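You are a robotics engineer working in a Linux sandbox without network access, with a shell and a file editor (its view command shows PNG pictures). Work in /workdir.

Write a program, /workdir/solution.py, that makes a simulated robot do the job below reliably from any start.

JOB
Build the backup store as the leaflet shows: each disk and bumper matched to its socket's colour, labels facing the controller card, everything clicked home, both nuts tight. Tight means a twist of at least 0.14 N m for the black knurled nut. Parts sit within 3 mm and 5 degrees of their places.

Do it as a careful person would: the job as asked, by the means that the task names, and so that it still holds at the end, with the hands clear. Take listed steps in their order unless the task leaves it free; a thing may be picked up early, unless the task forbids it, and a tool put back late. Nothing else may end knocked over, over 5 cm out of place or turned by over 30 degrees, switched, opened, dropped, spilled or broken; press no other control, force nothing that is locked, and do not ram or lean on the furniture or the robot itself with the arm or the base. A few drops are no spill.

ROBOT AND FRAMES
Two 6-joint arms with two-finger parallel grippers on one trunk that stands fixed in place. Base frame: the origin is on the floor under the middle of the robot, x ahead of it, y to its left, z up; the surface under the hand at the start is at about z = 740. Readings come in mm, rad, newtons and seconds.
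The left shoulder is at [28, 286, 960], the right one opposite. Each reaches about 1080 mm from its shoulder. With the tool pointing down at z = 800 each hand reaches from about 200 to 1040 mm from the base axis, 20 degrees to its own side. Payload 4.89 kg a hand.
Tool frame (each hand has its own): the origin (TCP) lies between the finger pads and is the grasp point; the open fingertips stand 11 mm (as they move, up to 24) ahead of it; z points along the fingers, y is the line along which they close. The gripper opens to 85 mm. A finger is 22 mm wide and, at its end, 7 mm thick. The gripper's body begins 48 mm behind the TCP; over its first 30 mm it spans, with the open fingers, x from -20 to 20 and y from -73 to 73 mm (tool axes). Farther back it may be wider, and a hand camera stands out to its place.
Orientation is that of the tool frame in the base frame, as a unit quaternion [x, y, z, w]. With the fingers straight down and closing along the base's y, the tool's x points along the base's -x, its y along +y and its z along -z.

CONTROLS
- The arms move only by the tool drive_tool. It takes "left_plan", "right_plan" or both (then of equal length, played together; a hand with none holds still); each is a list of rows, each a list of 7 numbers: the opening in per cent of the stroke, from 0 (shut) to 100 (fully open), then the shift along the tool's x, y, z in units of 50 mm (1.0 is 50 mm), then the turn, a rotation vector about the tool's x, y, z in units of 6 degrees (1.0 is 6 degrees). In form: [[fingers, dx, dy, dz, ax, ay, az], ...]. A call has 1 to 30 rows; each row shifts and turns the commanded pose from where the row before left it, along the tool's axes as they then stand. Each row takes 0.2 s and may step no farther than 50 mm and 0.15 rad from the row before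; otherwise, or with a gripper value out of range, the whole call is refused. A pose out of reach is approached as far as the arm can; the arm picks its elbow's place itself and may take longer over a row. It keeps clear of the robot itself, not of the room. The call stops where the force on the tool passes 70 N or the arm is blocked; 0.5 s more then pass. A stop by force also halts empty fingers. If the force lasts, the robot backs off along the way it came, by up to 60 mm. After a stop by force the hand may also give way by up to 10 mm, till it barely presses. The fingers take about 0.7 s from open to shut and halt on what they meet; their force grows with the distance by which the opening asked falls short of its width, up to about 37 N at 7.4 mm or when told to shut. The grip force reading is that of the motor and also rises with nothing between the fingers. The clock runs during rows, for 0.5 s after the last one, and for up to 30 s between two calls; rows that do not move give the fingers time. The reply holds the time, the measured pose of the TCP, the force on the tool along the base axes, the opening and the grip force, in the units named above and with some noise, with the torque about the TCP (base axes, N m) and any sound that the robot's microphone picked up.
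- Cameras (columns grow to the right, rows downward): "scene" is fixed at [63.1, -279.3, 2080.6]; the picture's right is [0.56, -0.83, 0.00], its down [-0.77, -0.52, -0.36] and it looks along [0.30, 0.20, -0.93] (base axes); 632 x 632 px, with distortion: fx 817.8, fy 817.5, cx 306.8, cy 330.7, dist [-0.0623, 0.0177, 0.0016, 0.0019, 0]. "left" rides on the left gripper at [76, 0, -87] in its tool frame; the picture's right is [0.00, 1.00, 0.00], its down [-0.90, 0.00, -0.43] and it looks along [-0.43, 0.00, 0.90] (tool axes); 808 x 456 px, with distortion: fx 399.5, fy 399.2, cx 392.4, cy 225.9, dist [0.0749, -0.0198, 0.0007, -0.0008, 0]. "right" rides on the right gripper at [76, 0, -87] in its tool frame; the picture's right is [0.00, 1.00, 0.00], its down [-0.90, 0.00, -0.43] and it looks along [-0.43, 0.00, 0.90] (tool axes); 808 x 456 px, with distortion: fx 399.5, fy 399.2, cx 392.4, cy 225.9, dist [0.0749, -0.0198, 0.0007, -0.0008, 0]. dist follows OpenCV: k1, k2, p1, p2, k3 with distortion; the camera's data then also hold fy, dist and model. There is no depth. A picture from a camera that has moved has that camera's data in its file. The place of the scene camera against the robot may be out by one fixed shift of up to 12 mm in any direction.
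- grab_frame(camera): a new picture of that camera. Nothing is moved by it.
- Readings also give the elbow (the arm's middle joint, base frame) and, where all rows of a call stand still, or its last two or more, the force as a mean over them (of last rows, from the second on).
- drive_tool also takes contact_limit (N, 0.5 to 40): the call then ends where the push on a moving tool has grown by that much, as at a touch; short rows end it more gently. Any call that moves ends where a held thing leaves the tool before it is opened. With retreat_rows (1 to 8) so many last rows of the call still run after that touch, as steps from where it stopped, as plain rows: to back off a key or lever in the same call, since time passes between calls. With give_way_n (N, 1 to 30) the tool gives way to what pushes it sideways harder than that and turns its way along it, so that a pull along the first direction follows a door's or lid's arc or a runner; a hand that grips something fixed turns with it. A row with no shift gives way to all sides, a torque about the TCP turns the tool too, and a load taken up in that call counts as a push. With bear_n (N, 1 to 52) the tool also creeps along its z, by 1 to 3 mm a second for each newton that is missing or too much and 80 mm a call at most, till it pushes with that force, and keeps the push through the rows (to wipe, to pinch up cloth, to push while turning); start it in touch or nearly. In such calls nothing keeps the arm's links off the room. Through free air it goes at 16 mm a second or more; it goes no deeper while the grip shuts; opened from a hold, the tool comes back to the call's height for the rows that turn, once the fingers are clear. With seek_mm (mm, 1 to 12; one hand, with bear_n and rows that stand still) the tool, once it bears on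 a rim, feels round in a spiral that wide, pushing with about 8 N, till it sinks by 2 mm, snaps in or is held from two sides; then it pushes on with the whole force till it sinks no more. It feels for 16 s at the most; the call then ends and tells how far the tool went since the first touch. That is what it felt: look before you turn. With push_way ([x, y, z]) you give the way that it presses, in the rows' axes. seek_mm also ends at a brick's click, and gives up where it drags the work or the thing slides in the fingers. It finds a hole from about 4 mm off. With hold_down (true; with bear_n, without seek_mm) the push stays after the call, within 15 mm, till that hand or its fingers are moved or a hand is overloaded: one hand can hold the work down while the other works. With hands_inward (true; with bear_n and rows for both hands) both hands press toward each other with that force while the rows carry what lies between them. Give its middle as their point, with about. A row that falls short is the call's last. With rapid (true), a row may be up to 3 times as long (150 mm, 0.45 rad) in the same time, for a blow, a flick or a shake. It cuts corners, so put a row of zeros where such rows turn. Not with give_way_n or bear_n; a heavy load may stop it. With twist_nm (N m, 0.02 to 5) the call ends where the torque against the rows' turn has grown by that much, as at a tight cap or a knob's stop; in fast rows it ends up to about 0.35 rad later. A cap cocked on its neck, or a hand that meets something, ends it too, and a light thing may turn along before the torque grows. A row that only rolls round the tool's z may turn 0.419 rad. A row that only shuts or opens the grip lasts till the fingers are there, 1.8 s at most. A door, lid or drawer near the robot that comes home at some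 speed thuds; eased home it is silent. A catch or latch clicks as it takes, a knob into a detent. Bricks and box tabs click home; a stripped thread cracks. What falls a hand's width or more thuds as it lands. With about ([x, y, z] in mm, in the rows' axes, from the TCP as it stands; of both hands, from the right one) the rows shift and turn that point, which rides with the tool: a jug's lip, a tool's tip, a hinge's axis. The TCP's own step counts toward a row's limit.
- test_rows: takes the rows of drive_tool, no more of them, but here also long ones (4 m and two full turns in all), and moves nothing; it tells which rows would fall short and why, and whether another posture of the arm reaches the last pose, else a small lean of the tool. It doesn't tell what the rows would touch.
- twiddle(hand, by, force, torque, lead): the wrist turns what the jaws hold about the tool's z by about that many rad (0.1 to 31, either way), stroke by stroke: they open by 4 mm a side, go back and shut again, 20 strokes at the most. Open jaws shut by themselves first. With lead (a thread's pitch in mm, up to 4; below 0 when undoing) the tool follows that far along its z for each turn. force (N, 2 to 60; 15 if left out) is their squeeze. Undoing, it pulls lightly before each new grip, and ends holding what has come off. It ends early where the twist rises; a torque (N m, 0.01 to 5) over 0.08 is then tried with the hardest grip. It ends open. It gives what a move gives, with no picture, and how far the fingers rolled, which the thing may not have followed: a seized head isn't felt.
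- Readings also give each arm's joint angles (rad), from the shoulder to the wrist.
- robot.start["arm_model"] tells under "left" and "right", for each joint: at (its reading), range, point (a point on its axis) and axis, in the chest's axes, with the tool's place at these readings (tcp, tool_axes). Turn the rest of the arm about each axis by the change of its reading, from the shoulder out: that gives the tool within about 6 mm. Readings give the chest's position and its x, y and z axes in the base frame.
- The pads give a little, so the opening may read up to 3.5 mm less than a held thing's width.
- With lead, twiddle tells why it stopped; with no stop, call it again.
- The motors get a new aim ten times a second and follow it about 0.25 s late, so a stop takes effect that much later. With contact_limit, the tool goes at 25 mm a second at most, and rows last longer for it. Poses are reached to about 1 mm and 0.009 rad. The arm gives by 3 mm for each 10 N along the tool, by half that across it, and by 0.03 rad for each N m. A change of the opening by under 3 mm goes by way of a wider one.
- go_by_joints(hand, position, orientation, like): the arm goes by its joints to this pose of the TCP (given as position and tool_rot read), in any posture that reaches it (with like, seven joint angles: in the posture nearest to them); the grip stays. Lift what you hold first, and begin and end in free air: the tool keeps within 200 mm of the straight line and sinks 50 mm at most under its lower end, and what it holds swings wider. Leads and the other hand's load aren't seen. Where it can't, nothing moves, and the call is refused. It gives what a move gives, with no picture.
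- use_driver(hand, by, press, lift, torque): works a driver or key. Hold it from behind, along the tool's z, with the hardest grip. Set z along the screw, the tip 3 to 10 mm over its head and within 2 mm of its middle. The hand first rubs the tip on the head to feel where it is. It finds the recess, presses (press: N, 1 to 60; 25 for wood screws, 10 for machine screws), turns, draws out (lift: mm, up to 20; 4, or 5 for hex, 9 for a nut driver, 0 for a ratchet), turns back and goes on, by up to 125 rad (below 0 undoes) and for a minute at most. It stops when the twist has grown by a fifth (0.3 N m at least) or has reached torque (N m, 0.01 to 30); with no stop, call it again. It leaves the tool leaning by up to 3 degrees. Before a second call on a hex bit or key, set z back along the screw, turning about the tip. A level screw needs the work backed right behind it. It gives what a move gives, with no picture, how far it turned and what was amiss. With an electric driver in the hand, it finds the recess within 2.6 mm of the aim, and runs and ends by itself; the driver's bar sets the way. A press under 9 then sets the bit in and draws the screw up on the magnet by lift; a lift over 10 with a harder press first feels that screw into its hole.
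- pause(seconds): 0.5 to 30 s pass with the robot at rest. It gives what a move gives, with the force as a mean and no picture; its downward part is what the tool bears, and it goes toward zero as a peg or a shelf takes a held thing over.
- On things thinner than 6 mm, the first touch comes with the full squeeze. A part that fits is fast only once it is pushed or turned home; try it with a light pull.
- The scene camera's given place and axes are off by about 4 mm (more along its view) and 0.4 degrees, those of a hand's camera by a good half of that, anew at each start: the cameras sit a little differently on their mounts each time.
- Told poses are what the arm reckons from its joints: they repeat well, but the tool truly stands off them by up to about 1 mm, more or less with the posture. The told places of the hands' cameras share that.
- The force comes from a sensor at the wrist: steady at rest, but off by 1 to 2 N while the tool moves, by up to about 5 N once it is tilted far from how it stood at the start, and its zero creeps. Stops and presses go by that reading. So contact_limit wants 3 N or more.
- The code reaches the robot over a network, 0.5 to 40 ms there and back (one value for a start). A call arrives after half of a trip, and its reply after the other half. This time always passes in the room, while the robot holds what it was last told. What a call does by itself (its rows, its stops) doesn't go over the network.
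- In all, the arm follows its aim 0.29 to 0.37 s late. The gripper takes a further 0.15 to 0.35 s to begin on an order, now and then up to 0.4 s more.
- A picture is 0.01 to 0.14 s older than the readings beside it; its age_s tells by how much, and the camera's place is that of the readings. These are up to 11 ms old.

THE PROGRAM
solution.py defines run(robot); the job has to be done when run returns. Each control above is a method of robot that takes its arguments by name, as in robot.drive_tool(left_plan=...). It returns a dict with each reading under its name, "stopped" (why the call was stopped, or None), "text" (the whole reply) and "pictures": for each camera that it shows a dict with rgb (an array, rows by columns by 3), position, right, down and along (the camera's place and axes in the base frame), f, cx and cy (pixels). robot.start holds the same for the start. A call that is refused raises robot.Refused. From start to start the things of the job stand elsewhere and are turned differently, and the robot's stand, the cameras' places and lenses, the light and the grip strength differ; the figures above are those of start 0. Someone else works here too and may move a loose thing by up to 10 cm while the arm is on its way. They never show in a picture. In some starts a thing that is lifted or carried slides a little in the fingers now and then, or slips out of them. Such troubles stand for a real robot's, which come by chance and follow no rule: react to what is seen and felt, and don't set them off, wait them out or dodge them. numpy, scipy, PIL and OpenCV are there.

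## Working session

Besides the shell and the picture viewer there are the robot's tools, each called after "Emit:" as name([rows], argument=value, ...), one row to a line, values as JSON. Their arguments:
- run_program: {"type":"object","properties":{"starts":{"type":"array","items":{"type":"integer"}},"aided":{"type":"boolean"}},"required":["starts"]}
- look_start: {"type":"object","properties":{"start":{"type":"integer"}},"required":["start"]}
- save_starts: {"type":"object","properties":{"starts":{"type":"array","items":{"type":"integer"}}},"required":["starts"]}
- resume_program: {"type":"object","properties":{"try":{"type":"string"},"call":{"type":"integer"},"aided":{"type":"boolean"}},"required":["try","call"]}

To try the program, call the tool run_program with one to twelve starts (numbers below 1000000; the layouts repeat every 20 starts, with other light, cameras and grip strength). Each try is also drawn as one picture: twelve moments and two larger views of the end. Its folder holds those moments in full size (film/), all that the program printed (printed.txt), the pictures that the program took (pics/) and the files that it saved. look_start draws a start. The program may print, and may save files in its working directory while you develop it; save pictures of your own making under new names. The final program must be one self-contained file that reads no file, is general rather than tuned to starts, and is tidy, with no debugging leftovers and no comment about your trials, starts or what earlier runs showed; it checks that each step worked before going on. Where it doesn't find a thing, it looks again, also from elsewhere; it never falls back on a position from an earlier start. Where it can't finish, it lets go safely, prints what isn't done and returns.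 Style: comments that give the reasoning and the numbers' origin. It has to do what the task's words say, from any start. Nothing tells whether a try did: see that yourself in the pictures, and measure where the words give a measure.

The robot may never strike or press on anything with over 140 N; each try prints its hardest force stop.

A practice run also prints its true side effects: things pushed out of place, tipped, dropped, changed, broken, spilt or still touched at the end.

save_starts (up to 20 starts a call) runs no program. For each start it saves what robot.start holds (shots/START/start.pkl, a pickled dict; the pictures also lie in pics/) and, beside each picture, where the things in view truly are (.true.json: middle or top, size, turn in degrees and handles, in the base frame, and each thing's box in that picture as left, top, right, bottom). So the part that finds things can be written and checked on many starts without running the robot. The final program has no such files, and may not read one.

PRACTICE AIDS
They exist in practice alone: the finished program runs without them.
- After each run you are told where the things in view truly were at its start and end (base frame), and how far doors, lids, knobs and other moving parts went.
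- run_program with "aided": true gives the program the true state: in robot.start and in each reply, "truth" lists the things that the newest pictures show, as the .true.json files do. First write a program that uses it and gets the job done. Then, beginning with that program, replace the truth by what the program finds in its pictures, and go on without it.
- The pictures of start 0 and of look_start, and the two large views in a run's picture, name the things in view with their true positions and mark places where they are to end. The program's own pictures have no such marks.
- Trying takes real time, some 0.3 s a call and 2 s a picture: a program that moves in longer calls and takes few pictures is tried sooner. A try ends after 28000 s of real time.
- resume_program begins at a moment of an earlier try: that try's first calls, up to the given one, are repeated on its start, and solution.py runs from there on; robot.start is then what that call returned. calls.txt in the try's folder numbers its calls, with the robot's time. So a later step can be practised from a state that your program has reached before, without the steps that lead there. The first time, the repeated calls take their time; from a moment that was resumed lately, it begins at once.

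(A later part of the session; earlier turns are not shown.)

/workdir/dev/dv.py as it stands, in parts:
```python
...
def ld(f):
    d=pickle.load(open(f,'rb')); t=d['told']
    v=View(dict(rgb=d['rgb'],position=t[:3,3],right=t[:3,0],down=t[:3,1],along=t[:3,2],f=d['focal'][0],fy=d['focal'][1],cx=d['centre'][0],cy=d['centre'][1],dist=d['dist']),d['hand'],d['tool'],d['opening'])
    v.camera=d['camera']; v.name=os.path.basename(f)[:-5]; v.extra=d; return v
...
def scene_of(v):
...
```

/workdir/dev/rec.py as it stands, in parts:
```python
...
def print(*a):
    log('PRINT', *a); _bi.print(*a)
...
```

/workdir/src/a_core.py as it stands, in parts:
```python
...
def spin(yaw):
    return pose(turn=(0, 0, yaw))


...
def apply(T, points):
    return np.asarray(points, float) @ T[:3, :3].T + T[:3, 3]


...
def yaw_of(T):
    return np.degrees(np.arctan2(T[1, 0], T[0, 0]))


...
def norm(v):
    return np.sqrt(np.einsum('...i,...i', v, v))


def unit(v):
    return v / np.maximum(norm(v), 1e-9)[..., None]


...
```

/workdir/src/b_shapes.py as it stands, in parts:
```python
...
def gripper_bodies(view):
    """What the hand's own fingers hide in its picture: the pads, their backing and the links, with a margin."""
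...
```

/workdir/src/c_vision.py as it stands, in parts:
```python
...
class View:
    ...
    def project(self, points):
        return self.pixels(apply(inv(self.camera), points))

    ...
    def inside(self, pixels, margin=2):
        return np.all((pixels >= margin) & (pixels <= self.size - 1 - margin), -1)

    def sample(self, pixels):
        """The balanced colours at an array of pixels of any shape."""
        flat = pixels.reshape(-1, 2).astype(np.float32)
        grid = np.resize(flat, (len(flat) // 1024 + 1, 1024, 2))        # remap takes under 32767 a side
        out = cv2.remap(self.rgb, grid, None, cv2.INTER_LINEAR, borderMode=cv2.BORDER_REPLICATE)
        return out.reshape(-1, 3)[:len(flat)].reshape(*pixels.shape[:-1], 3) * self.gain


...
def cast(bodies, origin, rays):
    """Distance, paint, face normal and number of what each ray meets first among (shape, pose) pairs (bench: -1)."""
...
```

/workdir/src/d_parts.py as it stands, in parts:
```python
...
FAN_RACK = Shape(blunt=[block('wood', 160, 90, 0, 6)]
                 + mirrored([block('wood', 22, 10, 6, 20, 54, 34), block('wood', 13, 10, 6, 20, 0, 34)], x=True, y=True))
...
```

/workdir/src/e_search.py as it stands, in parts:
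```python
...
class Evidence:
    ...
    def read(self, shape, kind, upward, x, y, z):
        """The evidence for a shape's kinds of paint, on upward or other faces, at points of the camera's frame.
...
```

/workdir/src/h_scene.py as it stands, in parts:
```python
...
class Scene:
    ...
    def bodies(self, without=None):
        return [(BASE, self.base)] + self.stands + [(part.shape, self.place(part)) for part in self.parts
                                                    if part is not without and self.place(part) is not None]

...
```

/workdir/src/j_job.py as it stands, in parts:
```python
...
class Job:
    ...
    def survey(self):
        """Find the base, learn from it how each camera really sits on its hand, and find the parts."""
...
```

```bash
cd /workdir; cat src/j_job.py; cat dev/rec.py dev/dv.py
```

```text
# ------------------------------------------------------------------ the job

TIGHT = .2                  # N m: the 0.14 that is asked for, and room for the wrist sensor's error
TOUCH = 5.                  # N: clear of the force reading's error of 1 to 2 N, and too little to shift the base
PULL = 12.                  # N: a snapped part comes out at about 8; what holds harder is stuck
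ATTEMPTS = 9                # for each part; setting a fallen one upright takes up to three


class Job:
    def __init__(self, robot):
        self.scene = Scene()
        self.arms = Arms(robot, self.scene)
        self.base_astray = False

    # ---- finding things

    def find_base(self):
        """Look down on the bench from more and more places till the base shows."""
        views = []
        for hand, sights in zip(self.arms.hands * 2, (((540, 110), (620, -60)), ((480, -150), (700, -100)),
                                                      ((400, 0), (760, 200)), ((420, -300), (800, 0)))):
            views += [self.arms.look_at(hand, (x, y, BENCH_Z), 540, 0, 14) for x, y in sights]
            if self.scene.find_base(views):
                return
        raise Trouble('the base is not to be seen')

    def find_base_again(self):
        """The base has been shifted; it will not have been turned end for end."""
        scene, before = self.scene, self.scene.base
        self.find_base()
        if abs(wrap(yaw_of(scene.base) - yaw_of(before))) > 90:
            scene.base = scene.base @ spin(180)
        views = self.circle(scene.base[:3, 3] + (0, 0, 40), 330, (-70, 0, 70))
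        if not (scene.follow_base(views, loose=4) and scene.follow_base(views)):
            scene.base = before
            raise Trouble('the base does not show clearly')
        self.base_astray = False

    def circle(self, place, distance, yaws, lean=25.5):
        """Views of a place from several sides, in the order that turns the nearer hand's wrist least."""
        hand = self.arms.nearest(place)
        yaws = sorted(yaws, key=lambda yaw: hand.wrist(hand.viewpoint(place, distance, yaw, lean)))
        return [self.arms.look_at(hand, place, distance, yaw, lean) for yaw in yaws]

    def sweep(self, hand, turn=0):
        """Views of the base from three sides, then of the hand's own half of the bench."""
        side, middle = hand.side, self.scene.base[:3, 3]
        sights = (((0, 0), 300, -70, 25), ((0, -60), 300, 0, 15), ((0, 0), 300, 70, 25), ((0, 170), 380, 0, 20),
                  ((20, 330), 460, 0, 15), ((-20, 220), 430, -90, 30))
        return [self.arms.look_at(hand, middle + (x, side * y, 5), distance, side * (yaw + turn), lean)
                for (x, y), distance, yaw, lean in sights]

    def survey(self):
        """Find the base, learn from it how each camera really sits on its hand, and find the parts."""
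        self.find_base()
        views = []
        for hand in self.arms.hands:
            some = self.sweep(hand)
            # From afar the base looks the same end for end; its guides tell which way round it lies.
            fits = [calibrate(some[:4], self.scene.base @ spin(turn), MOUNT) for turn in (0, 180)]
            self.scene.base, hand.mount, share = max(fits, key=lambda fit: fit[2])
            if share < .6:
                raise Trouble('the base does not show clearly to the %s camera' % hand.name)
            for view in some:
                view.camera = view.tool @ hand.mount
            views += some
        self.scene.map_bench(views)
        self.scene.find_all(views)

    def examine(self, part, T):
        """Look closely from all four sides at what may be a part. Returns how well it shows and its pose."""
        shape, part.pose = part.shape, T
        x, y, _ = T[:3, np.ptp(shape.bounds, axis=0).argmax()]
        views = self.circle(part.middle, 170 + shape.length / 2, np.degrees(np.arctan2(y, x)) + (0, 90, 180, 270), 38)
        part.pose = None
        self.scene.explain(views, part)
        T = self.scene.right_way(views, part, self.scene.measure(views, part, T, (2, 2, 2, 3, 3, 3))[1])
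        shows, T = judged(views, shape, T, (1, 1, 1, 1, 1, 1), self.scene.bodies(part))
        return shows, settled(shape, T)

    def search_for(self, part, turn):
        """Look for a part around where it last was, then all over the bench; turn varies the viewpoints."""
        scene, seen = self.scene, []
        for near in [True] * (part.last is not None) + [False]:
            centre = np.r_[(part.last if near else scene.base)[:2, 3], BENCH_Z]
            views = (self.circle(centre, 400, turn + np.array([-135, -45, 45, 135]), 30) if near
                     else [view for hand in self.arms.hands for view in self.sweep(hand, turn)])
            for T in scene.sightings(part, views, centre, 250 if near else 620)[:3]:
                seen.append(self.examine(part, T))
                if seen[-1][0] > SHOWS:
                    part.pose = seen[-1][1]
                    return
        if best(seen)[0] < DOUBTFUL:
            raise Trouble('it is not to be seen')
        part.pose = best(seen)[1]

    def inspect(self, plan):
        """Measure a part from close by: across the way that it will be held, then along it."""
        part, hand = plan.part, plan.hand
        top = np.r_[part.middle[:2], apply(part.pose, part.shape.corners)[:, 2].max() - 10]
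        along = heading(plan.pick @ plan.hold.tool)
        across = min((along - 90, along + 90), key=lambda yaw: abs(hand.wrist(hand.viewpoint(top, 200, yaw))))
        views = [self.arms.look_at(hand, top, distance, yaw) for distance, yaw in ((215, across), (190, along))]
        # What stands in a rack may lean a little.
        level = np.abs(part.pose[2, :3]).max() > .9999 and not (part.stand == RACK_FLOOR and tilt_of(part.pose) < 10)
        self.scene.explain(views, part)
        shows, T = self.scene.measure(views, part, part.pose, (2, 2, .3, .3, .3, 2) if level else (2, 2, .5, 1, 1, 2))
        if shows < DOUBTFUL:
            part.lose()
            raise Trouble('it is no longer where it was')
        part.pose = self.scene.either_way(views, part, settled(part.shape, T) if level else T, .05)

    # ---- handling

    def take(self, plan):
        """Close the fingers on the part."""
        part, hand, tool = plan.part, plan.hand, plan.pick @ plan.hold.tool
        self.arms.use(hand)
        hand.aim = plan.hold.opening(plan.margin)
        self.arms.travel(hand, tool @ shift(z=-APPROACH))
        part.lose()
        if not (hand.move(tool, contact_limit=TOUCH) and hand.settle(tool, contact_limit=TOUCH)):
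            raise Trouble('the fingers met something on their way to it')
        # It may have been moved since the last look, and closing on a corner would knock it over.
        views = self.scene.explain([hand.look()], part)
        if judged(views, part.shape, plan.pick, (.7, .7, .5, .3, .3, .5), self.scene.bodies(part))[0] < ABSENT:
            raise Trouble('it is not between the fingers')
        hand.grip(plan.hold.width - 12)                 # the squeeze is full from 7.4 mm short of the width
        if not plan.holding:
            raise Trouble('the fingers did not close on it')
        if part.slot is None and part.stand == RACK_FLOOR and abs(plan.pick[2, 3] - BENCH_Z - RACK_FLOOR) < 3:
            part.slot = plan.pick

    def lift(self, plan, height):
        """Draw the held part straight up."""
        free = plan.hand.move(shift(z=height) @ plan.hand.goal, contact_limit=PULL)
        plan.check()
        if not free:
            raise Trouble('it is stuck')

    def let_go(self, plan):
        hand = plan.hand
        hand.grip(max(plan.hold.opening(3.5), hand.opening))
        hand.move(hand.goal @ shift(z=-APPROACH), contact_limit=PULL)

    def watch_hold(self, plan, view):
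        """Correct where the part is taken to lie in the fingers.

        One picture cannot tell a shift along the line of sight, so only what can really happen is tried: it stays
        put, slides down, or swings about the pinch. More tries always match a little better, so they need a lead."""
        shape, others = plan.part.shape, self.scene.bodies(plan.part)
        down = unit(-view.tool[2, :3] * (1, 0, 1))

        def moved(slide, swing):
            return view.tool @ nudged(plan.gripped, np.r_[slide * down, 0, swing, 0], plan.hold.pinch)

        def tried(guess, lead, give=.5):
            shows, T = judged([view], shape, guess, (.6, .3, .6, .3, give, .3), others, view.tool)
            return shows - lead, inv(view.tool) @ T, lead

        tries = [tried(moved(slide, 0), .1 * (slide > 0)) for slide in np.arange(0, 28, 2.5)]
        if plan.may_swing:
            poses = np.array([moved(slide, swing) for slide in range(-10, 21, 2) for swing in range(-60, 61, 3)])
            tries += [tried(T, .15, 1.5) for T in poses[np.argsort(-agreement([view], shape, poses, 500))[:10]]]
        _, plan.held, lead = best(tries)
        if lead:
            plan.gripped = plan.held

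    def over(self, plan, height):
        """The tool's pose that has the part this high over where it is to go."""
        return shift(z=height) @ self.scene.base @ plan.put @ inv(plan.held)

    def gap(self, plan):
        return plan.hand.tool[2, 3] - self.over(plan, 0)[2, 3]

    def line_up(self, plan):
        """Bring the part just over its guides, with it and the base measured in the same pictures."""
        part, hand = plan.part, plan.hand
        self.arms.travel(hand, self.over(plan, plan.rim + 30), plan)
        for height in (plan.rim + 30, plan.rim + 4):
            if hand.move(self.over(plan, height), contact_limit=TOUCH):
                hand.settle(self.over(plan, height), contact_limit=TOUCH)
            plan.check()
            views = self.scene.explain([hand.look()], part)
            self.watch_hold(plan, views[0])
            if plan.seats and norm(turn_of(plan.held @ plan.hold.tool)) > (4 if part.thread else 15):
                raise Trouble('it has swung in the fingers')
            if plan.seats and not self.scene.follow_base(views, [(part.shape, hand.tool @ plan.held)]):
                self.base_astray = True
                raise Trouble('the base is no longer where it was')
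        hand.settle(self.over(plan, plan.rim + 3), contact_limit=TOUCH)

    def lower(self, plan, rest, seek):
        """Lower the part till it bears, which should be at the height rest; if higher, feel round for its guides.

        True if it bears at about that height."""
        hand = plan.hand
        if hand.move(shift(z=rest - 6 - self.gap(plan)) @ hand.goal, contact_limit=TOUCH) and not hand.clicked:
            return False
        if plan.holding and not hand.clicked and self.gap(plan) > rest + 2.2:
            hand.drive([hand.goal] * 3, bear_n=12, seek_mm=seek, push_way=(-hand.goal[2, :3]).tolist())
            hand.goal = hand.tool.copy()
        return abs(self.gap(plan) - rest) < (3.5 if plan.part.clicks else 2.4)

    def push(self, plan, seek, lodged):
        """Set the part in its seat and press it home. True when it is; one that fell in may have clicked then."""
        part, hand = plan.part, plan.hand
        idle, hand.clicked = hand.force[2], False
        if not self.lower(plan, part.thread, seek):
            return False
        # The arm gives 3 mm for each 10 N; from 29 N on the part would slide in the fingers.
        for _ in range(5):
            if hand.clicked or part.thread or not plan.holding or hand.force[2] - idle > (18 if part.clicks else 12):
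                break
            hand.drive([shift(z=-2) @ hand.goal] * 2)
        hand.drive([raised(hand.goal, hand.position[2] - 1)] * 2)
        return hand.clicked or plan.holding and (not part.clicks or lodged and self.gap(plan) < 1.2)

    def tighten(self, plan):
        """Run a nut down its M5 thread, 0.8 mm a turn. True if the twist rises with the nut down on the bar.

        Else it is screwed off again and held for a new start."""
        hand = plan.hand
        if 'rose to the torque' in hand.twiddle(.8, torque=TIGHT) and abs(self.gap(plan)) < 2.5:
            return True
        hand.twiddle(-.8)
        hand.grip(plan.hold.width - 12)
        return False

    def confirm(self, plan):
        """Look at a part that has been let go in its seat, and at the base, which may have crept under the push."""
        part, hand, scene = plan.part, plan.hand, self.scene
        part.pose = scene.base @ plan.put
        views = [self.arms.look_at(hand, part.middle, 200 + part.shape.middle[2], heading(hand.goal))]
        scene.follow_base(views)
        scene.explain(views, part)
        if judged(views, part.shape, scene.base @ plan.put, (.5,) * 6, scene.bodies(part))[0] < ABSENT:
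            part.lose()
            raise Trouble('it does not show in its seat')

    def seat(self, plan):
        """Take the held part to its seat and make it fast. One that has fallen into it is only pushed."""
        part = plan.part
        lodged = self.scene.in_seat(part, plan.pick)
        if lodged:
            plan.put = part.seat @ spin(yaw_of(inv(self.scene.base) @ plan.pick))
        else:
            self.lift(plan, 25)
        for seek in (2, 3, 4):
            if not lodged:
                self.line_up(plan)
            if (lodged and part.thread or self.push(plan, seek, lodged)) and (not part.thread or self.tighten(plan)):
                return
            plan.check()
            lodged, plan.may_swing = False, True
            self.lift(plan, max(plan.rim + 15 - self.gap(plan), 15))
        raise Trouble('it does not go home')

    def set_down(self, plan):
        """Put the held part down where its plan says."""
        self.lift(plan, 25)
        self.line_up(plan)
        self.lower(plan, 0, 3)
        plan.check()
        plan.part.pose = self.scene.base @ plan.put

    def abandon(self, plan):
        """After a failure: put the part aside if it is still held, else note where it was lost."""
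        hand = plan.hand
        if plan.holding:
            try:
                self.arms.aside(plan)
                self.set_down(plan)
            except Trouble:
                if plan.holding:
                    hand.move(raised(hand.goal, BENCH_Z), contact_limit=TOUCH)
            plan.part.pose = None
        plan.part.last = hand.tool @ plan.held

    def attempt(self, part, number):
        """One try at a part: it is seated, or put down so that the next try can seat it."""
        if self.base_astray:
            self.find_base_again()
        if part.pose is None:
            self.search_for(part, 35 * (number % 3 - 1))
        plan = self.arms.choose(part, self.arms.hands)
        self.inspect(plan)
        plan = self.arms.choose(part, [plan.hand])
        try:
            self.take(plan)
            self.seat(plan) if plan.seats else self.set_down(plan)
        except Trouble:
            self.abandon(plan)
            raise
        finally:
            self.let_go(plan)
< truncated lines 299-379 >
...1; v.name = '%03d_%s_%s' % (_N[0], self.name[0], TAG[0].replace(' ', '-'))
    pl = _PLAN[0]
    _pk.dump(dict(rgb=v.rgb, told=v.told, tool=v.tool, camera=v.camera, hand=v.hand, opening=v.opening, focal=v.focal, centre=v.centre, dist=v.dist, truth=TRUTH[0], state=state(),
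                  plan=pl and dict(part=_JOB[0].scene.parts.index(pl.part), held=pl.held, nominal=inv(pl.hold.tool), gripped=pl.gripped, pinch=pl.hold.pinch, width=pl.hold.width, may_swing=pl.may_swing, pick=pl.pick, put=pl.put)), open(v.name + '.view', 'wb'))
    log('  look', v.name, 'call', self.robot.n)
    return v
@wrapm(Hand, 'note')
def _(old, self, reply):
    old(self, reply)
    extra = [l for l in reply['text'].split('\n') if not l.startswith(('left', 'right', 'chest', 'time'))]
    e = inv(getattr(self, 'goal', self.tool)) @ self.tool
    f = lambda v, n=1: ','.join('%.*f' % (n, q) for q in v)
    log(' %.0f %s %s h%.0f e%s/%s F%s M%s w%.1f q%.0f %s' % (reply['time'], self.name[0], f(self.tool[:3, 3]), heading(self.tool), f(self.tool[:3, :3] @ e[:3, 3]), f(turn_of(e)), f(self.force, 0), f(reply[self.name + '_moment'], 2), self.opening, reply[self.name + '_finger_force'], ' | '.join(extra).replace("the force on the tool changed by as much as was asked; the commanded pose now lies on the row's line, as far along as the tool got", 'TOUCH').replace('; the commanded pose is now the measured one', '')))
_judged, _J = judged, []
def judged(*a, **k):
    r = _judged(*a, **k); _J.append(r); return r
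def tagged(name):
    @wrapm(Job, name)
    def _(old, self, x=None, *a, **k):
        part = getattr(x, 'part', x); before = TAG[0]
        if isinstance(x, Plan): _PLAN[0] = x
        TAG[0] = (part.name + '_' if isinstance(part, Part) else '') + name.replace('_', ''); _J.clear(); t0 = _time.process_time()
        if name == 'attempt': n = self.arms.hands[0].robot.n; log('==', part.name, 'call', n, 'cpu %.0f' % _time.process_time()); _pk.dump(state(), open('state_%04d.pk' % n, 'wb'))
        try: r = old(self, *([] if x is None else [x]), *a, **k); return r
        finally:
            TAG[0] = before
            if name == 'survey': log('SURVEY cpu %.0f' % (_time.process_time() - t0), 'missing', [p.name for p in self.scene.parts if p.pose is None], 'base', P(self.scene.base), [P(inv(MOUNT) @ h.mount) for h in self.arms.hands])
            if name == 'inspect': log('INSPECT', part.name, ['%.2f' % j[0] for j in _J], 'moved', P(inv(x.pick) @ part.pose) if part.pose is not None else '', true_err(part, part.pose if part.pose is not None else x.pick))
            if name == 'take': log('TAKE', part.name, x.hand.name, 'seats' if x.seats else 'RELAY', 'w%.0f cost %.1f lean %.0f m%d' % (x.hold.width, x.hold.cost, lean_of(x.pick @ x.hold.tool), x.margin), ['%.2f' % j[0] for j in _J], 'opening %.1f' % x.hand.opening)
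            if name == 'search_for': log('SEARCH cpu %.0f' % (_time.process_time() - t0), part.name, P(part.pose), true_err(part, part.pose) if part.pose is not None else true_of(part, np.zeros(3)))
            if name == 'examine' and _J: log('EXAMINE %.2f' % _J[-1][0], P(_J[-1][1]), 'tilt %.0f' % tilt_of(_J[-1][1]), true_err(part, _J[-1][1]))
            if name == 'confirm': S = self.scene.base @ x.put; log('CONFIRM', part.name, ['%.2f %s' % (j[0], P(inv(S) @ j[1])) for j in _J], true_err(part, S), part.seated)
for _n in ('survey', 'search_for', 'examine', 'inspect', 'take', 'line_up', 'confirm', 'set_down', 'attempt'): tagged(_n)
@wrapm(Job, 'watch_hold')
def _(old, self, plan, view):
    _J.clear(); g = plan.gripped; old(self, plan, view)
    log('HOLD', plan.part.name, 'same' if g is plan.gripped else 'MOVED', P(plan.held @ plan.hold.tool), '%.2f slid %.2f swung %.2f' % (_J[0][0], max(j[0] for j in _J[2:12]), max([j[0] for j in _J[12:]] or [0])), true_err(plan.part, view.tool @ plan.held))
_F = []
@wrapm(Fit, '__init__')
def _(old, self, *a, **k):
    old(self, *a, **k); _F[:] = [self]
@wrapm(Scene, 'follow_base')
def _(old, self, *a, **k):
    B = self.base; r = old(self, *a, **k); log('BASE %.2f' % _F[0].share, P(inv(B) @ self.base)); return r
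@wrapm(Scene, 'sightings')
def _(old, self, part, *a):
    _J.clear(); t0 = _time.process_time(); r = old(self, part, *a)
    log('SIGHT cpu %.0f' % (_time.process_time() - t0), ['%.2f' % j[0] for j in _J], [true_err(part, T) for T in r[:2]], true_of(part, np.zeros(3))); return r
@wrapm(Arms, 'choose')
def _(old, self, *a):
    t0 = _time.process_time()
    try: return old(self, *a)
    finally:
        if _time.process_time() - t0 > 3: log('CHOOSE cpu %.0f' % (_time.process_time() - t0))
@wrapm(Hand, 'drive')
def _(old, self, poses, **k):
    if 'seek_mm' in k: log('SEEK at gap %.1f' % _JOB[0].gap(_PLAN[0]))
    return old(self, poses, **k)
@wrapm(Job, 'push')
def _(old, self, plan, *a):
    r = old(self, plan, *a); log('PUSH', plan.part.name, r, 'gap %.1f' % self.gap(plan), 'click' * plan.hand.clicked); return r
@wrapm(Job, 'tighten')
def _(old, self, plan):
    r = old(self, plan); log('TIGHTEN', r, 'gap %.1f' % self.gap(plan)); return r
@wrapm(Job, '__init__')
def _(old, self, robot):
    _JOB[0] = self; old(self, Spy(robot))
_run = run
def run(robot):
    try: _run(robot)
    except Exception:
        log('Trace', _tb.format_exc()); _bi.print('CRASH', _tb.format_exc().split('\n')[-2])
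    import resource; log('END cpu %.0f mem %d' % (_time.process_time(), resource.getrusage(0).ru_maxrss / 1024))
import sys,os,pickle,glob,json
import numpy as np, cv2
np.set_printoptions(precision=2,suppress=True,linewidth=170)
for f in sorted(glob.glob('/workdir/src/[a-z]_*.py')): exec(compile(open(f).read(),f,'exec'))
View.image=property(lambda v:v.rgb*v.gain); View.raw=property(lambda v:v.rgb)
def loadview(f):
    d=pickle.load(open(f,'rb')); p=d['pic']; s=d['state']
    h=min(('left','right'),key=lambda h:abs(norm(np.array(s[h+'_position'])-p['position'])-115))
    T=np.eye(4); T[:3,:3]=Rotation.from_quat(s[h+'_tool_rot']).as_matrix(); T[:3,3]=s[h+'_position']
    v=View(p,h,T,s[h+'_grip_width']); v.name=os.path.basename(f)[:-4]; v.state=s
    return v
def draw(o,s=3,crop=True,T=None):
    v=o.view; im=cv2.resize((255*(np.clip(v.image,0,255)/255.)**.75).astype('u1')[:,:,::-1],None,fx=s,fy=s,interpolation=cv2.INTER_CUBIC)
    at=o.at if T is None else v.project(apply(T,o.points))
    for a,f,w,n in zip(at,o.found,o.weight,o.across):
        r=abs((a-f)@n)
        c=(0,255,0) if w>0 and r<.5 else (0,255,255) if w>0 and r<1 else (0,0,255) if w>0 else (255,0,255)
        cv2.circle(im,tuple(int(round(16*q)) for q in (a+.5)*s-.5),20,c,-1,cv2.LINE_AA,4)
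    if crop and len(at):
        lo=np.maximum(at.min(0)-15,0)*s; hi=(at.max(0)+15)*s
        im=im[int(lo[1]):int(hi[1]),int(lo[0]):int(hi[0])]
    im=np.ascontiguousarray(im)
    cv2.putText(im,getattr(v,'name',''),(3,12),0,.45,(0,255,255))
    return im
def mosaic(ims,out,W=1600):
    rows=[];cur=[];w=0
    for i in ims:
        if i.shape[1]>W: i=cv2.resize(i,None,fx=W/i.shape[1],fy=W/i.shape[1],interpolation=cv2.INTER_AREA)[:,:W]
        if w+i.shape[1]>W: rows.append(cur);cur=[];w=0
        cur.append(i);w+=i.shape[1]
    rows.append(cur); o=[]
    for r in rows:
        h=max(i.shape[0] for i in r); m=np.zeros((h,W,3),'u1'); x=0
        for i in r: m[:i.shape[0],x:x+i.shape[1]]=i; x+=i.shape[1]
        o.append(m)
    cv2.imwrite(out,np.vstack(o))
def pv(v,T,axes,off,ra,rb,s=6,grid=10,gamma=.7):
    """plane view in object frame T; axes e.g. (0,1); off = coordinate of the third axis"""
    a=np.arange(ra[0],ra[1],1/s); b=np.arange(rb[1],rb[0],-1/s); aa,bb=np.meshgrid(a,b)
    P=np.full(aa.shape+(3,),float(off)); P[...,axes[0]]=aa; P[...,axes[1]]=bb
    uv=v.project(apply(T,P)).astype('f4')
    im=cv2.remap(np.clip(v.image,0,255).astype('u1')[:,:,::-1].copy(),uv,None,cv2.INTER_CUBIC)
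    im=(255*(im/255.)**gamma).astype('u1'); ov=im.copy()
    for t in range(int(np.ceil(ra[0]/grid))*grid,int(ra[1])+1,grid):
        c=int(round((t-ra[0])*s)); cv2.line(ov,(c,0),(c,im.shape[0]),(0,0,255),1)
        for i in (im,ov): cv2.putText(i,str(t),(c+1,10),0,.35,(0,255,255))
    for t in range(int(np.ceil(rb[0]/grid))*grid,int(rb[1])+1,grid):
        c=int(round((rb[1]-t)*s)); cv2.line(ov,(0,c),(im.shape[1],c),(0,0,255),1)
        for i in (im,ov): cv2.putText(i,str(t),(1,c-1),0,.35,(0,255,255))
    return cv2.addWeighted(im,.7,ov,.3,0)
def dimfit(views,make,P,T0s,sigT,sigP=2.,cams=None,reaches=(4,2,1.5,1.5),others=(),perview=(.3,.3,.3,.03,.03,.03),fixed=(),bias=True,quiet=False):
    """fit named dimensions P (dict) + object poses T0s (list; all of the same shape) + per-view camera noise (+ per-hand camera fix when cams is a dict)"""
    names=list(P); p0=np.array([P[n] for n in names],float)
    nP=len(names); nT=len(T0s); hands=sorted(cams) if cams is not None else []
    sig=np.r_[[0 if n in fixed else sigP for n in names],np.tile(sigT,nT),np.tile([3,3,3,.5,.5,.5],len(hands)),.5 if bias else 0,np.tile(perview,len(views))]
    x=np.zeros(len(sig)); iT=nP; iH=iT+6*nT; iB=iH+6*len(hands); iV=iB+1
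    cam0=[v.camera if cams is None else v.told for v in views]
    def cam(x,k):
        c=cam0[k]
        if cams is not None:
            j=iH+6*hands.index(views[k].hand); c=c@pose(x[j:j+3],x[j+3:j+6])
        j=iV+6*k; return c@pose(x[j:j+3],x[j+3:j+6])
    Tof=lambda x,i:nudged(T0s[i],x[iT+6*i:iT+6*i+6],T0s[i][:3,3])
    mk=lambda x:make(dict(zip(names,p0+x[:nP])))
    for reach in reaches:
        S=mk(x); dB=[]
        for k in range(nP):
            y=x.copy(); y[k]+=.01; dB.append((mk(y).blocks-S.blocks)/.01)
        dB=np.array(dB).reshape(nP,len(S.blocks),2,3); items=[]
        for k,v in enumerate(views):
            v.camera=cam(x,k)
            for i in range(nT):
                o=Outline(v,S,Tof(x,i),list(others)+[(S,Tof(x,j)) for j in range(nT) if j!=i],reach).match(reach)
                if not len(o.points): continue
                t=(o.points[:,None]-S.blocks[None,:,0])/np.maximum(S.blocks[:,1]-S.blocks[:,0],1e-6)
                ins=np.all((t>-1e-6)&(t<1+1e-6),2); on=((abs(t)<1e-6)|(abs(t-1)<1e-6)).sum(2)*1.
                rr=np.hypot(t[...,0]-.5,t[...,1]-.5); on[:,len(S.boxes):]=np.where(abs(rr-.5)<1e-6,3,0)[:,len(S.boxes):]
                b=(ins*on).argmax(1); t=t[np.arange(len(b)),b]
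                D=dB[:,b,0]*(1-t)+dB[:,b,1]*t
                items.append((k,i,o,D,np.sign(o.change.sum(1))))
        xl=x.copy()
        def res(x,it):
            k,i,o,D,sg=it; pts=o.points+np.tensordot(x[:nP]-xl[:nP],D,1)
            return np.sum((o.view.pixels(apply(inv(cam(x,k))@Tof(x,i),pts))-o.found)*o.across,1)+sg*x[iB]
        for cut in (max(2.5,reach),max(1.5,reach/2),max(1,reach/3)):
            H=np.zeros((len(x),len(x))); g=np.zeros(len(x)); allr=[]
            for it in items:
                k,i,o=it[:3]; idx=list(range(nP))+list(range(iT+6*i,iT+6*i+6))+[iB]+list(range(iV+6*k,iV+6*k+6))
                if cams is not None: j=iH+6*hands.index(views[k].hand); idx+=list(range(j,j+6))
                idx=[j for j in idx if sig[j]>0]
                r=res(x,it); J=[]
                for j in idx:
                    y=x.copy(); y[j]+=1e-3; J.append((res(y,it)-r)/1e-3)
                J=np.array(J).T; w=o.weight*np.maximum(1-(r/cut)**2,0)**2/.5**2
                H[np.ix_(idx,idx)]+=J.T@(w[:,None]*J); g[idx]+=J.T@(w*r); allr.append(r[o.weight>0])
            fr=np.flatnonzero(sig>0); Hf=H[np.ix_(fr,fr)]+np.diag(sig[fr]**-2.)
            x[fr]-=np.linalg.solve(Hf,g[fr]+x[fr]/sig[fr]**2)
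    sd=np.zeros(len(x)); sd[fr]=np.sqrt(np.diag(np.linalg.inv(Hf))); r=np.concatenate(allr)
    if not quiet:
        print('rms %.2f inl %.2f n %d bias %.2f'%(r[abs(r)<1].std(),np.mean(abs(r)<1),len(r),x[iB]))
        print('  '.join('%s=%.2f(%.2f)'%(n,p0[k]+x[k],sd[k]) for k,n in enumerate(names)))
        for i in range(nT): print('pose',Tof(x,i)[:3,3],turn_of(Tof(x,i)))
    for j,h in enumerate(hands): cams[h]=pose(x[iH+6*j:iH+6*j+3],x[iH+6*j+3:iH+6*j+6]); print(h,x[iH+6*j:iH+6*j+6])
    for k,v in enumerate(views): v.camera=cam(x,k)
    return mk(x),[Tof(x,i) for i in range(nT)],x[iV:].reshape(-1,6)
MOUNT_=np.eye(4); MOUNT_[:3,:3]=np.array([[0,1,0],[-.90259,0,-.43051],[-.43051,0,.90259]]).T; MOUNT_[:3,3]=[76,0,-87]
def toolmode(v):
    v.tool[:3,:3]=v.told[:3,:3]@MOUNT_[:3,:3].T; v.told=v.tool@MOUNT_; v.camera=v.told; return v
def shotview(i,h):
    s=pickle.load(open(f'/workdir/shots/{i}/start.pkl','rb'))
    T=np.eye(4); T[:3,:3]=Rotation.from_quat(s[h+'_tool_rot']).as_matrix(); T[:3,3]=s[h+'_position']
    v=View(s['pictures'][h],h,T,s[h+'_grip_width']); v.name=f'{i}{h}'; return toolmode(v)
FIX0={'left':pose([-.3,1.9,-1.9],[-.14,0,-.2]),'right':pose([-.1,-1.,1.3],[-.3,-.1,.2])}
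def lv(n,run='runs/003_start0/'):
    v=loadview(run+n+'.pkl'); v.camera=v.told@FIX0[v.hand]; return v
def ld(f):
    d=pickle.load(open(f,'rb')); t=d['told']
    v=View(dict(rgb=d['rgb'],position=t[:3,3],right=t[:3,0],down=t[:3,1],along=t[:3,2],f=d['focal'][0],fy=d['focal'][1],cx=d['centre'][0],cy=d['centre'][1],dist=d['dist']),d['hand'],d['tool'],d['opening'])
    v.camera=d['camera']; v.name=os.path.basename(f)[:-5]; v.extra=d; return v
def lds(run,pat='*'):
    return [ld(f) for f in sorted(glob.glob(f'/workdir/runs/{run}/{pat}.view'))]
def bgr(v,s=1,raw=False,gamma=1):
    im=(v.raw if raw else np.clip(v.image,0,255))[:,:,::-1]; im=(255*(im/255.)**gamma).astype('u1')
    im=np.ascontiguousarray(cv2.resize(im,None,fx=s,fy=s,interpolation=cv2.INTER_AREA if s<1 else cv2.INTER_CUBIC))
    cv2.putText(im,getattr(v,'name',''),(3,12),0,.45,(0,255,255)); return im
def wire(v,S,T,s=2,pad=25,gamma=.6,box=None,others=()):
    """all visible edge points of a shape drawn small over an enlarged picture"""
    eye=v.camera[:3,3]; pts,_=S.edges(apply(inv(T),eye)); w=apply(T,pts); at=v.project(w)
    d=cast([(S,T)]+list(others)+gripper_bodies(v),eye,unit(w-eye))[0]; at=at[(d>norm(w-eye)-1)&v.inside(at)]
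    im=bgr(v,s,gamma=gamma)
    for a in at: cv2.circle(im,tuple(int(round(16*q)) for q in (a+.5)*s-.5),14,(0,255,255),-1,cv2.LINE_AA,4)
    lo,hi=(np.maximum(at.min(0)-pad,0),at.max(0)+pad) if box is None else np.reshape(box,(2,2))
    im=np.ascontiguousarray(im[int(lo[1]*s):int(hi[1]*s),int(lo[0]*s):int(hi[0]*s)]); cv2.putText(im,v.name,(3,12),0,.45,(0,0,255)); return im
def shape_of(name):
    n=name.split('_')[2]
    if 'disk' in n: return disk_shape(n.split('-')[0])
    if 'bumper' in n: return bumper_shape(n.split('-')[0])
    return globals()[n.upper()]
_PARTS=parts_in_order()
def scene_of(v):
    st=v.extra['state']; sc=Scene.__new__(Scene); sc.parts=[dataclasses.replace(p) for p in _PARTS]; sc.base=st['base']; sc.outline=st['outline']
    for p,(n,T,seated,last) in zip(sc.parts,st['parts']): p.pose,p.seated,p.last=T,seated,last
    sc.stands=[([DISK_RACK,FAN_RACK,BLOCK][k],T) for k,T in st['stands']]
    sc.leaflet=[(Shape(blunt=[('unknown',*b.T.ravel())]),T) for b,T in st['leaflet']]
    sc.bare=st.get('bare')
    for p,T in zip(sc.parts,st.get('slots',[])): p.slot=T
    return sc
```

```bash
cd /workdir; sed -n 290,330p src/j_job.py; sed -n 1,56p dev/rec.py | cut -c1-330
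```

```text
        plan = self.arms.choose(part, [plan.hand])
        try:
            self.take(plan)
            self.seat(plan) if plan.seats else self.set_down(plan)
        except Trouble:
            self.abandon(plan)
            raise
        finally:
            self.let_go(plan)
        if plan.seats and not part.thread:              # a nut's twist has proved more than a look could
            self.confirm(plan)
        part.seated = plan.seats

    def build(self):
        """Seat the parts in order; each rests on those before it, so the first that fails ends the job."""
        self.survey()
        for part in self.scene.parts:
            for number in range(ATTEMPTS):
                try:
                    self.attempt(part, number)
                except Trouble as trouble:
                    print('%s: %s' % (part.name, trouble))
                if part.seated:
                    break
            else:
                return


def run(robot):
    job = Job(robot)
    for step in (job.build, *[functools.partial(job.arms.park, hand) for hand in job.arms.hands]):
        try:
            step()
        except Trouble as trouble:
            print('Stopped: %s' % trouble)
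    left = [part.name for part in job.scene.parts if not part.seated]
    print('Not done: ' + ', '.join(left) if left else 'The store is built.')


# ---- development only: log and save what the hands see
import pickle as _pk, time as _time, traceback as _tb, builtins as _bi
np.set_printoptions(precision=2, suppress=True, linewidth=200)
_N, TAG, _LOG, TRUTH, _JOB, _QUIET = [0], [''], open('log.txt', 'w'), [[]], [None], [0]
def log(*a):
    _bi.print(*a, file=_LOG); _LOG.flush()
def print(*a):
    log('PRINT', *a); _bi.print(*a)
def P(T):
    return 'None' if T is None else '(%s / %s)' % (','.join('%.1f' % q for q in T[:3, 3]), ','.join('%.1f' % q for q in turn_of(T)))
class Spy:
    def __init__(self, robot): self.r = robot; self.start = robot.start; self.Refused = robot.Refused; self.n = 0
    def __getattr__(self, name):
        def call(**k):
            self.n += 1; reply = getattr(self.r, name)(**k)
            if name == 'grab_frame': TRUTH[0] = reply.get('truth', [])
            return reply
        return call
def true_of(part, near):
    c = [t for t in TRUTH[0] if part.name.split()[0] in t['name'] and part.name.split()[-1] in t['name'] and 'rack' not in t['name'] and 'block' not in t['name']]
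    return min(c, key=lambda t: norm(np.array(t['centre']) - near)) if c else None
def true_err(part, T):
    m = apply(T, part.shape.middle); t = true_of(part, m)
    return 'true %s dyaw %.0f tilt %s' % ((np.array(t['centre']) - m).round(1), (t['yaw'] - yaw_of(T) + 90) % 180 - 90, t['tilt']) if t else 'true -'
def wrapm(cls, name):
    """logging wrapper; an error in the logging itself is noted and the wrapped call's outcome stands"""
    def deco(f):
        old = getattr(cls, name)
        def new(*a, **k):
            out = []
            def inner(*a2, **k2):
                try: out.append((True, old(*a2, **k2)))
                except Exception as e: out.append((False, e)); raise
                return out[-1][1]
            try: return f(inner, *a, **k)
            except Exception as e:
                if not out or out[-1][1] is not e: log('LOGERR', name, repr(e))
                if not out: return old(*a, **k)
                if out[-1][0]: return out[-1][1]
                raise out[-1][1]
        setattr(cls, name, new)
    return deco
def state():
    sc = _JOB[0].scene
    return dict(base=sc.base, outline=sc.outline, parts=[(p.name, p.pose, p.seated, p.last) for p in sc.parts], slots=[p.slot for p in sc.parts], bare=None if sc.bare is None else sc.bare.astype('f4'),
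                stands=[([DISK_RACK, FAN_RACK, BLOCK].index(s), T) for s, T in sc.stands], leaflet=[(s.bounds, T) for s, T in sc.leaflet],
                mounts=[h.mount for h in _JOB[0].arms.hands], goals=[h.goal for h in _JOB[0].arms.hands], aims=[h.aim for h in _JOB[0].arms.hands])
_PLAN = [None]
@wrapm(Hand, 'look')
def _(old, self):
    v = old(self); _N[0] += 1; v.name = '%03d_%s_%s' % (_N[0], self.name[0], TAG[0].replace(' ', '-'))
    pl = _PLAN[0]
    _pk.dump(dict(rgb=v.rgb, told=v.told, tool=v.tool, camera=v.camera, hand=v.hand, opening=v.opening, focal=v.focal, centre=v.centre, dist=v.dist, truth=TRUTH[0], state=state(),
                  plan=pl and dict(part=_JOB[0].scene.parts.index(pl.part), held=pl.held, nominal=inv(pl.hold.tool), gripped=pl.gripped, pinch=pl.hold.pinch, width=pl.hold.width, may_swing=pl.may_swing, pick=pl.pick, put=pl.put)), open(v.name + '.view', 'wb'))
```

```bash
cd /workdir; ls runs | tail -30; ls start0 start0/pics; df -h /workdir | tail -1; free -m; nproc
```

```text
009_start0
009_start12
010_start13
010_start15
010_start16
010_start17
010_start19
010_start5
011_start0
011_start2
012_start20
012_start21
012_start22
012_start23
012_start24
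012_start25
012_start26
012_start27
012_start28
012_start29
012_start30
012_start31
013_start20
013_start21
013_start22
013_start23
013_start24
013_start25
013_start26
013_start28
start0:
pics

start0/pics:
000_left.json
000_left.png
000_right.json
000_right.png
000_scene.json
000_scene.png
/dev/vda        252G  7.1G   75G   9% /
               total        used        free      shared  buff/cache   available
Mem:            3984         347        3497          13         376        3637
Swap:              0           0           0
2
```

View /workdir/start0/pics/000_scene.png

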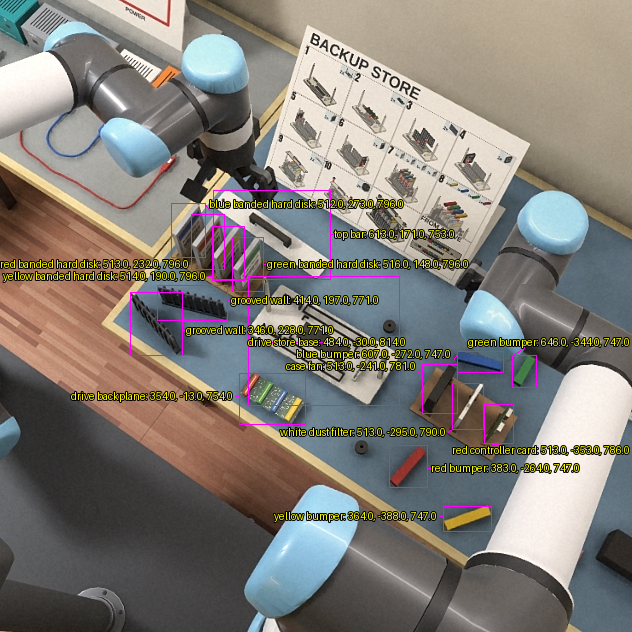

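```bash
cd /workdir; cp -r src src_old5; cat > dev/a1.py <<'E'
exec(open('/workdir/dev/dv.py').read())
import collections
pts=np.array([(7.8,y,z) for y in (-2.5,0,2.5) for z in (30,33,37,40)],float)
for run in sorted(os.listdir('runs')):
    fs=sorted(glob.glob(f'runs/{run}/*fan_inspect.view'))[:2]
    if not fs or run[:3]<'010': continue
    v0=ld(fs[0]); sc=scene_of(v0); part=[p for p in sc.parts if p.name=='fan'][0]; T=part.pose
    if T is None: continue
    rack=[S for s,S in sc.stands if s is FAN_RACK]
    views=[ld(f) for f in sorted(glob.glob(f'runs/{run}/*survey.view'))[2:]]+[ld(f) for f in fs]
    out=collections.defaultdict(list)
    for v in views:
        eye=v.camera[:3,3]
        if 'survey' in v.name: v.camera=v.tool@v0.extra['state']['mounts'][v.hand=='right']
        for s,S in (('L',T),('P',T@spin(180))):
            w=apply(S,pts); at=v.project(w); f=unit(eye-w.mean(0))@S[:3,0]
            if f<.15 or not v.inside(at).all(): continue
            d=cast(sc.bodies(part)+gripper_bodies(v),eye,unit(w-eye))[0]
            if (d<norm(w-eye)).any(): continue
            c=v.sample(at).mean(0); out[s].append('%s%.0f(f%.1f)'%('i' if 'insp' in v.name else '',c.mean(),f))
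    print(run,'yaw %.0f'%yaw_of(T),'L',' '.join(out['L']),'| P',' '.join(out['P']))
E
OMP_NUM_THREADS=1 python3 dev/a1.py
```

```text
011_start0 yaw -90 L 84(f0.3) 74(f0.5) i75(f0.4) | P 28(f0.5)
011_start2 yaw -90 L 75(f0.3) 74(f0.6) i72(f0.4) | P 
013_start20 yaw -90 L 87(f0.3) 73(f0.5) i66(f0.3) | P 27(f0.5)
013_start21 yaw -90 L 77(f0.3) 76(f0.6) i77(f0.3) | P 29(f0.4)
013_start22 yaw -90 L 78(f0.3) 73(f0.6) i71(f0.4) | P 
013_start24 yaw -86 L 82(f0.3) 74(f0.6) i74(f0.4) | P 32(f0.4) 24(f0.7)
013_start25 yaw -91 L 74(f0.3) 64(f0.6) i75(f0.4) | P 31(f0.5)
013_start26 yaw -93 L 75(f0.3) 69(f0.6) i74(f0.3) | P 32(f0.4)
013_start28 yaw -58 L 79(f0.4) i75(f0.3) | P 24(f0.6) 25(f0.7) 33(f0.3)
```

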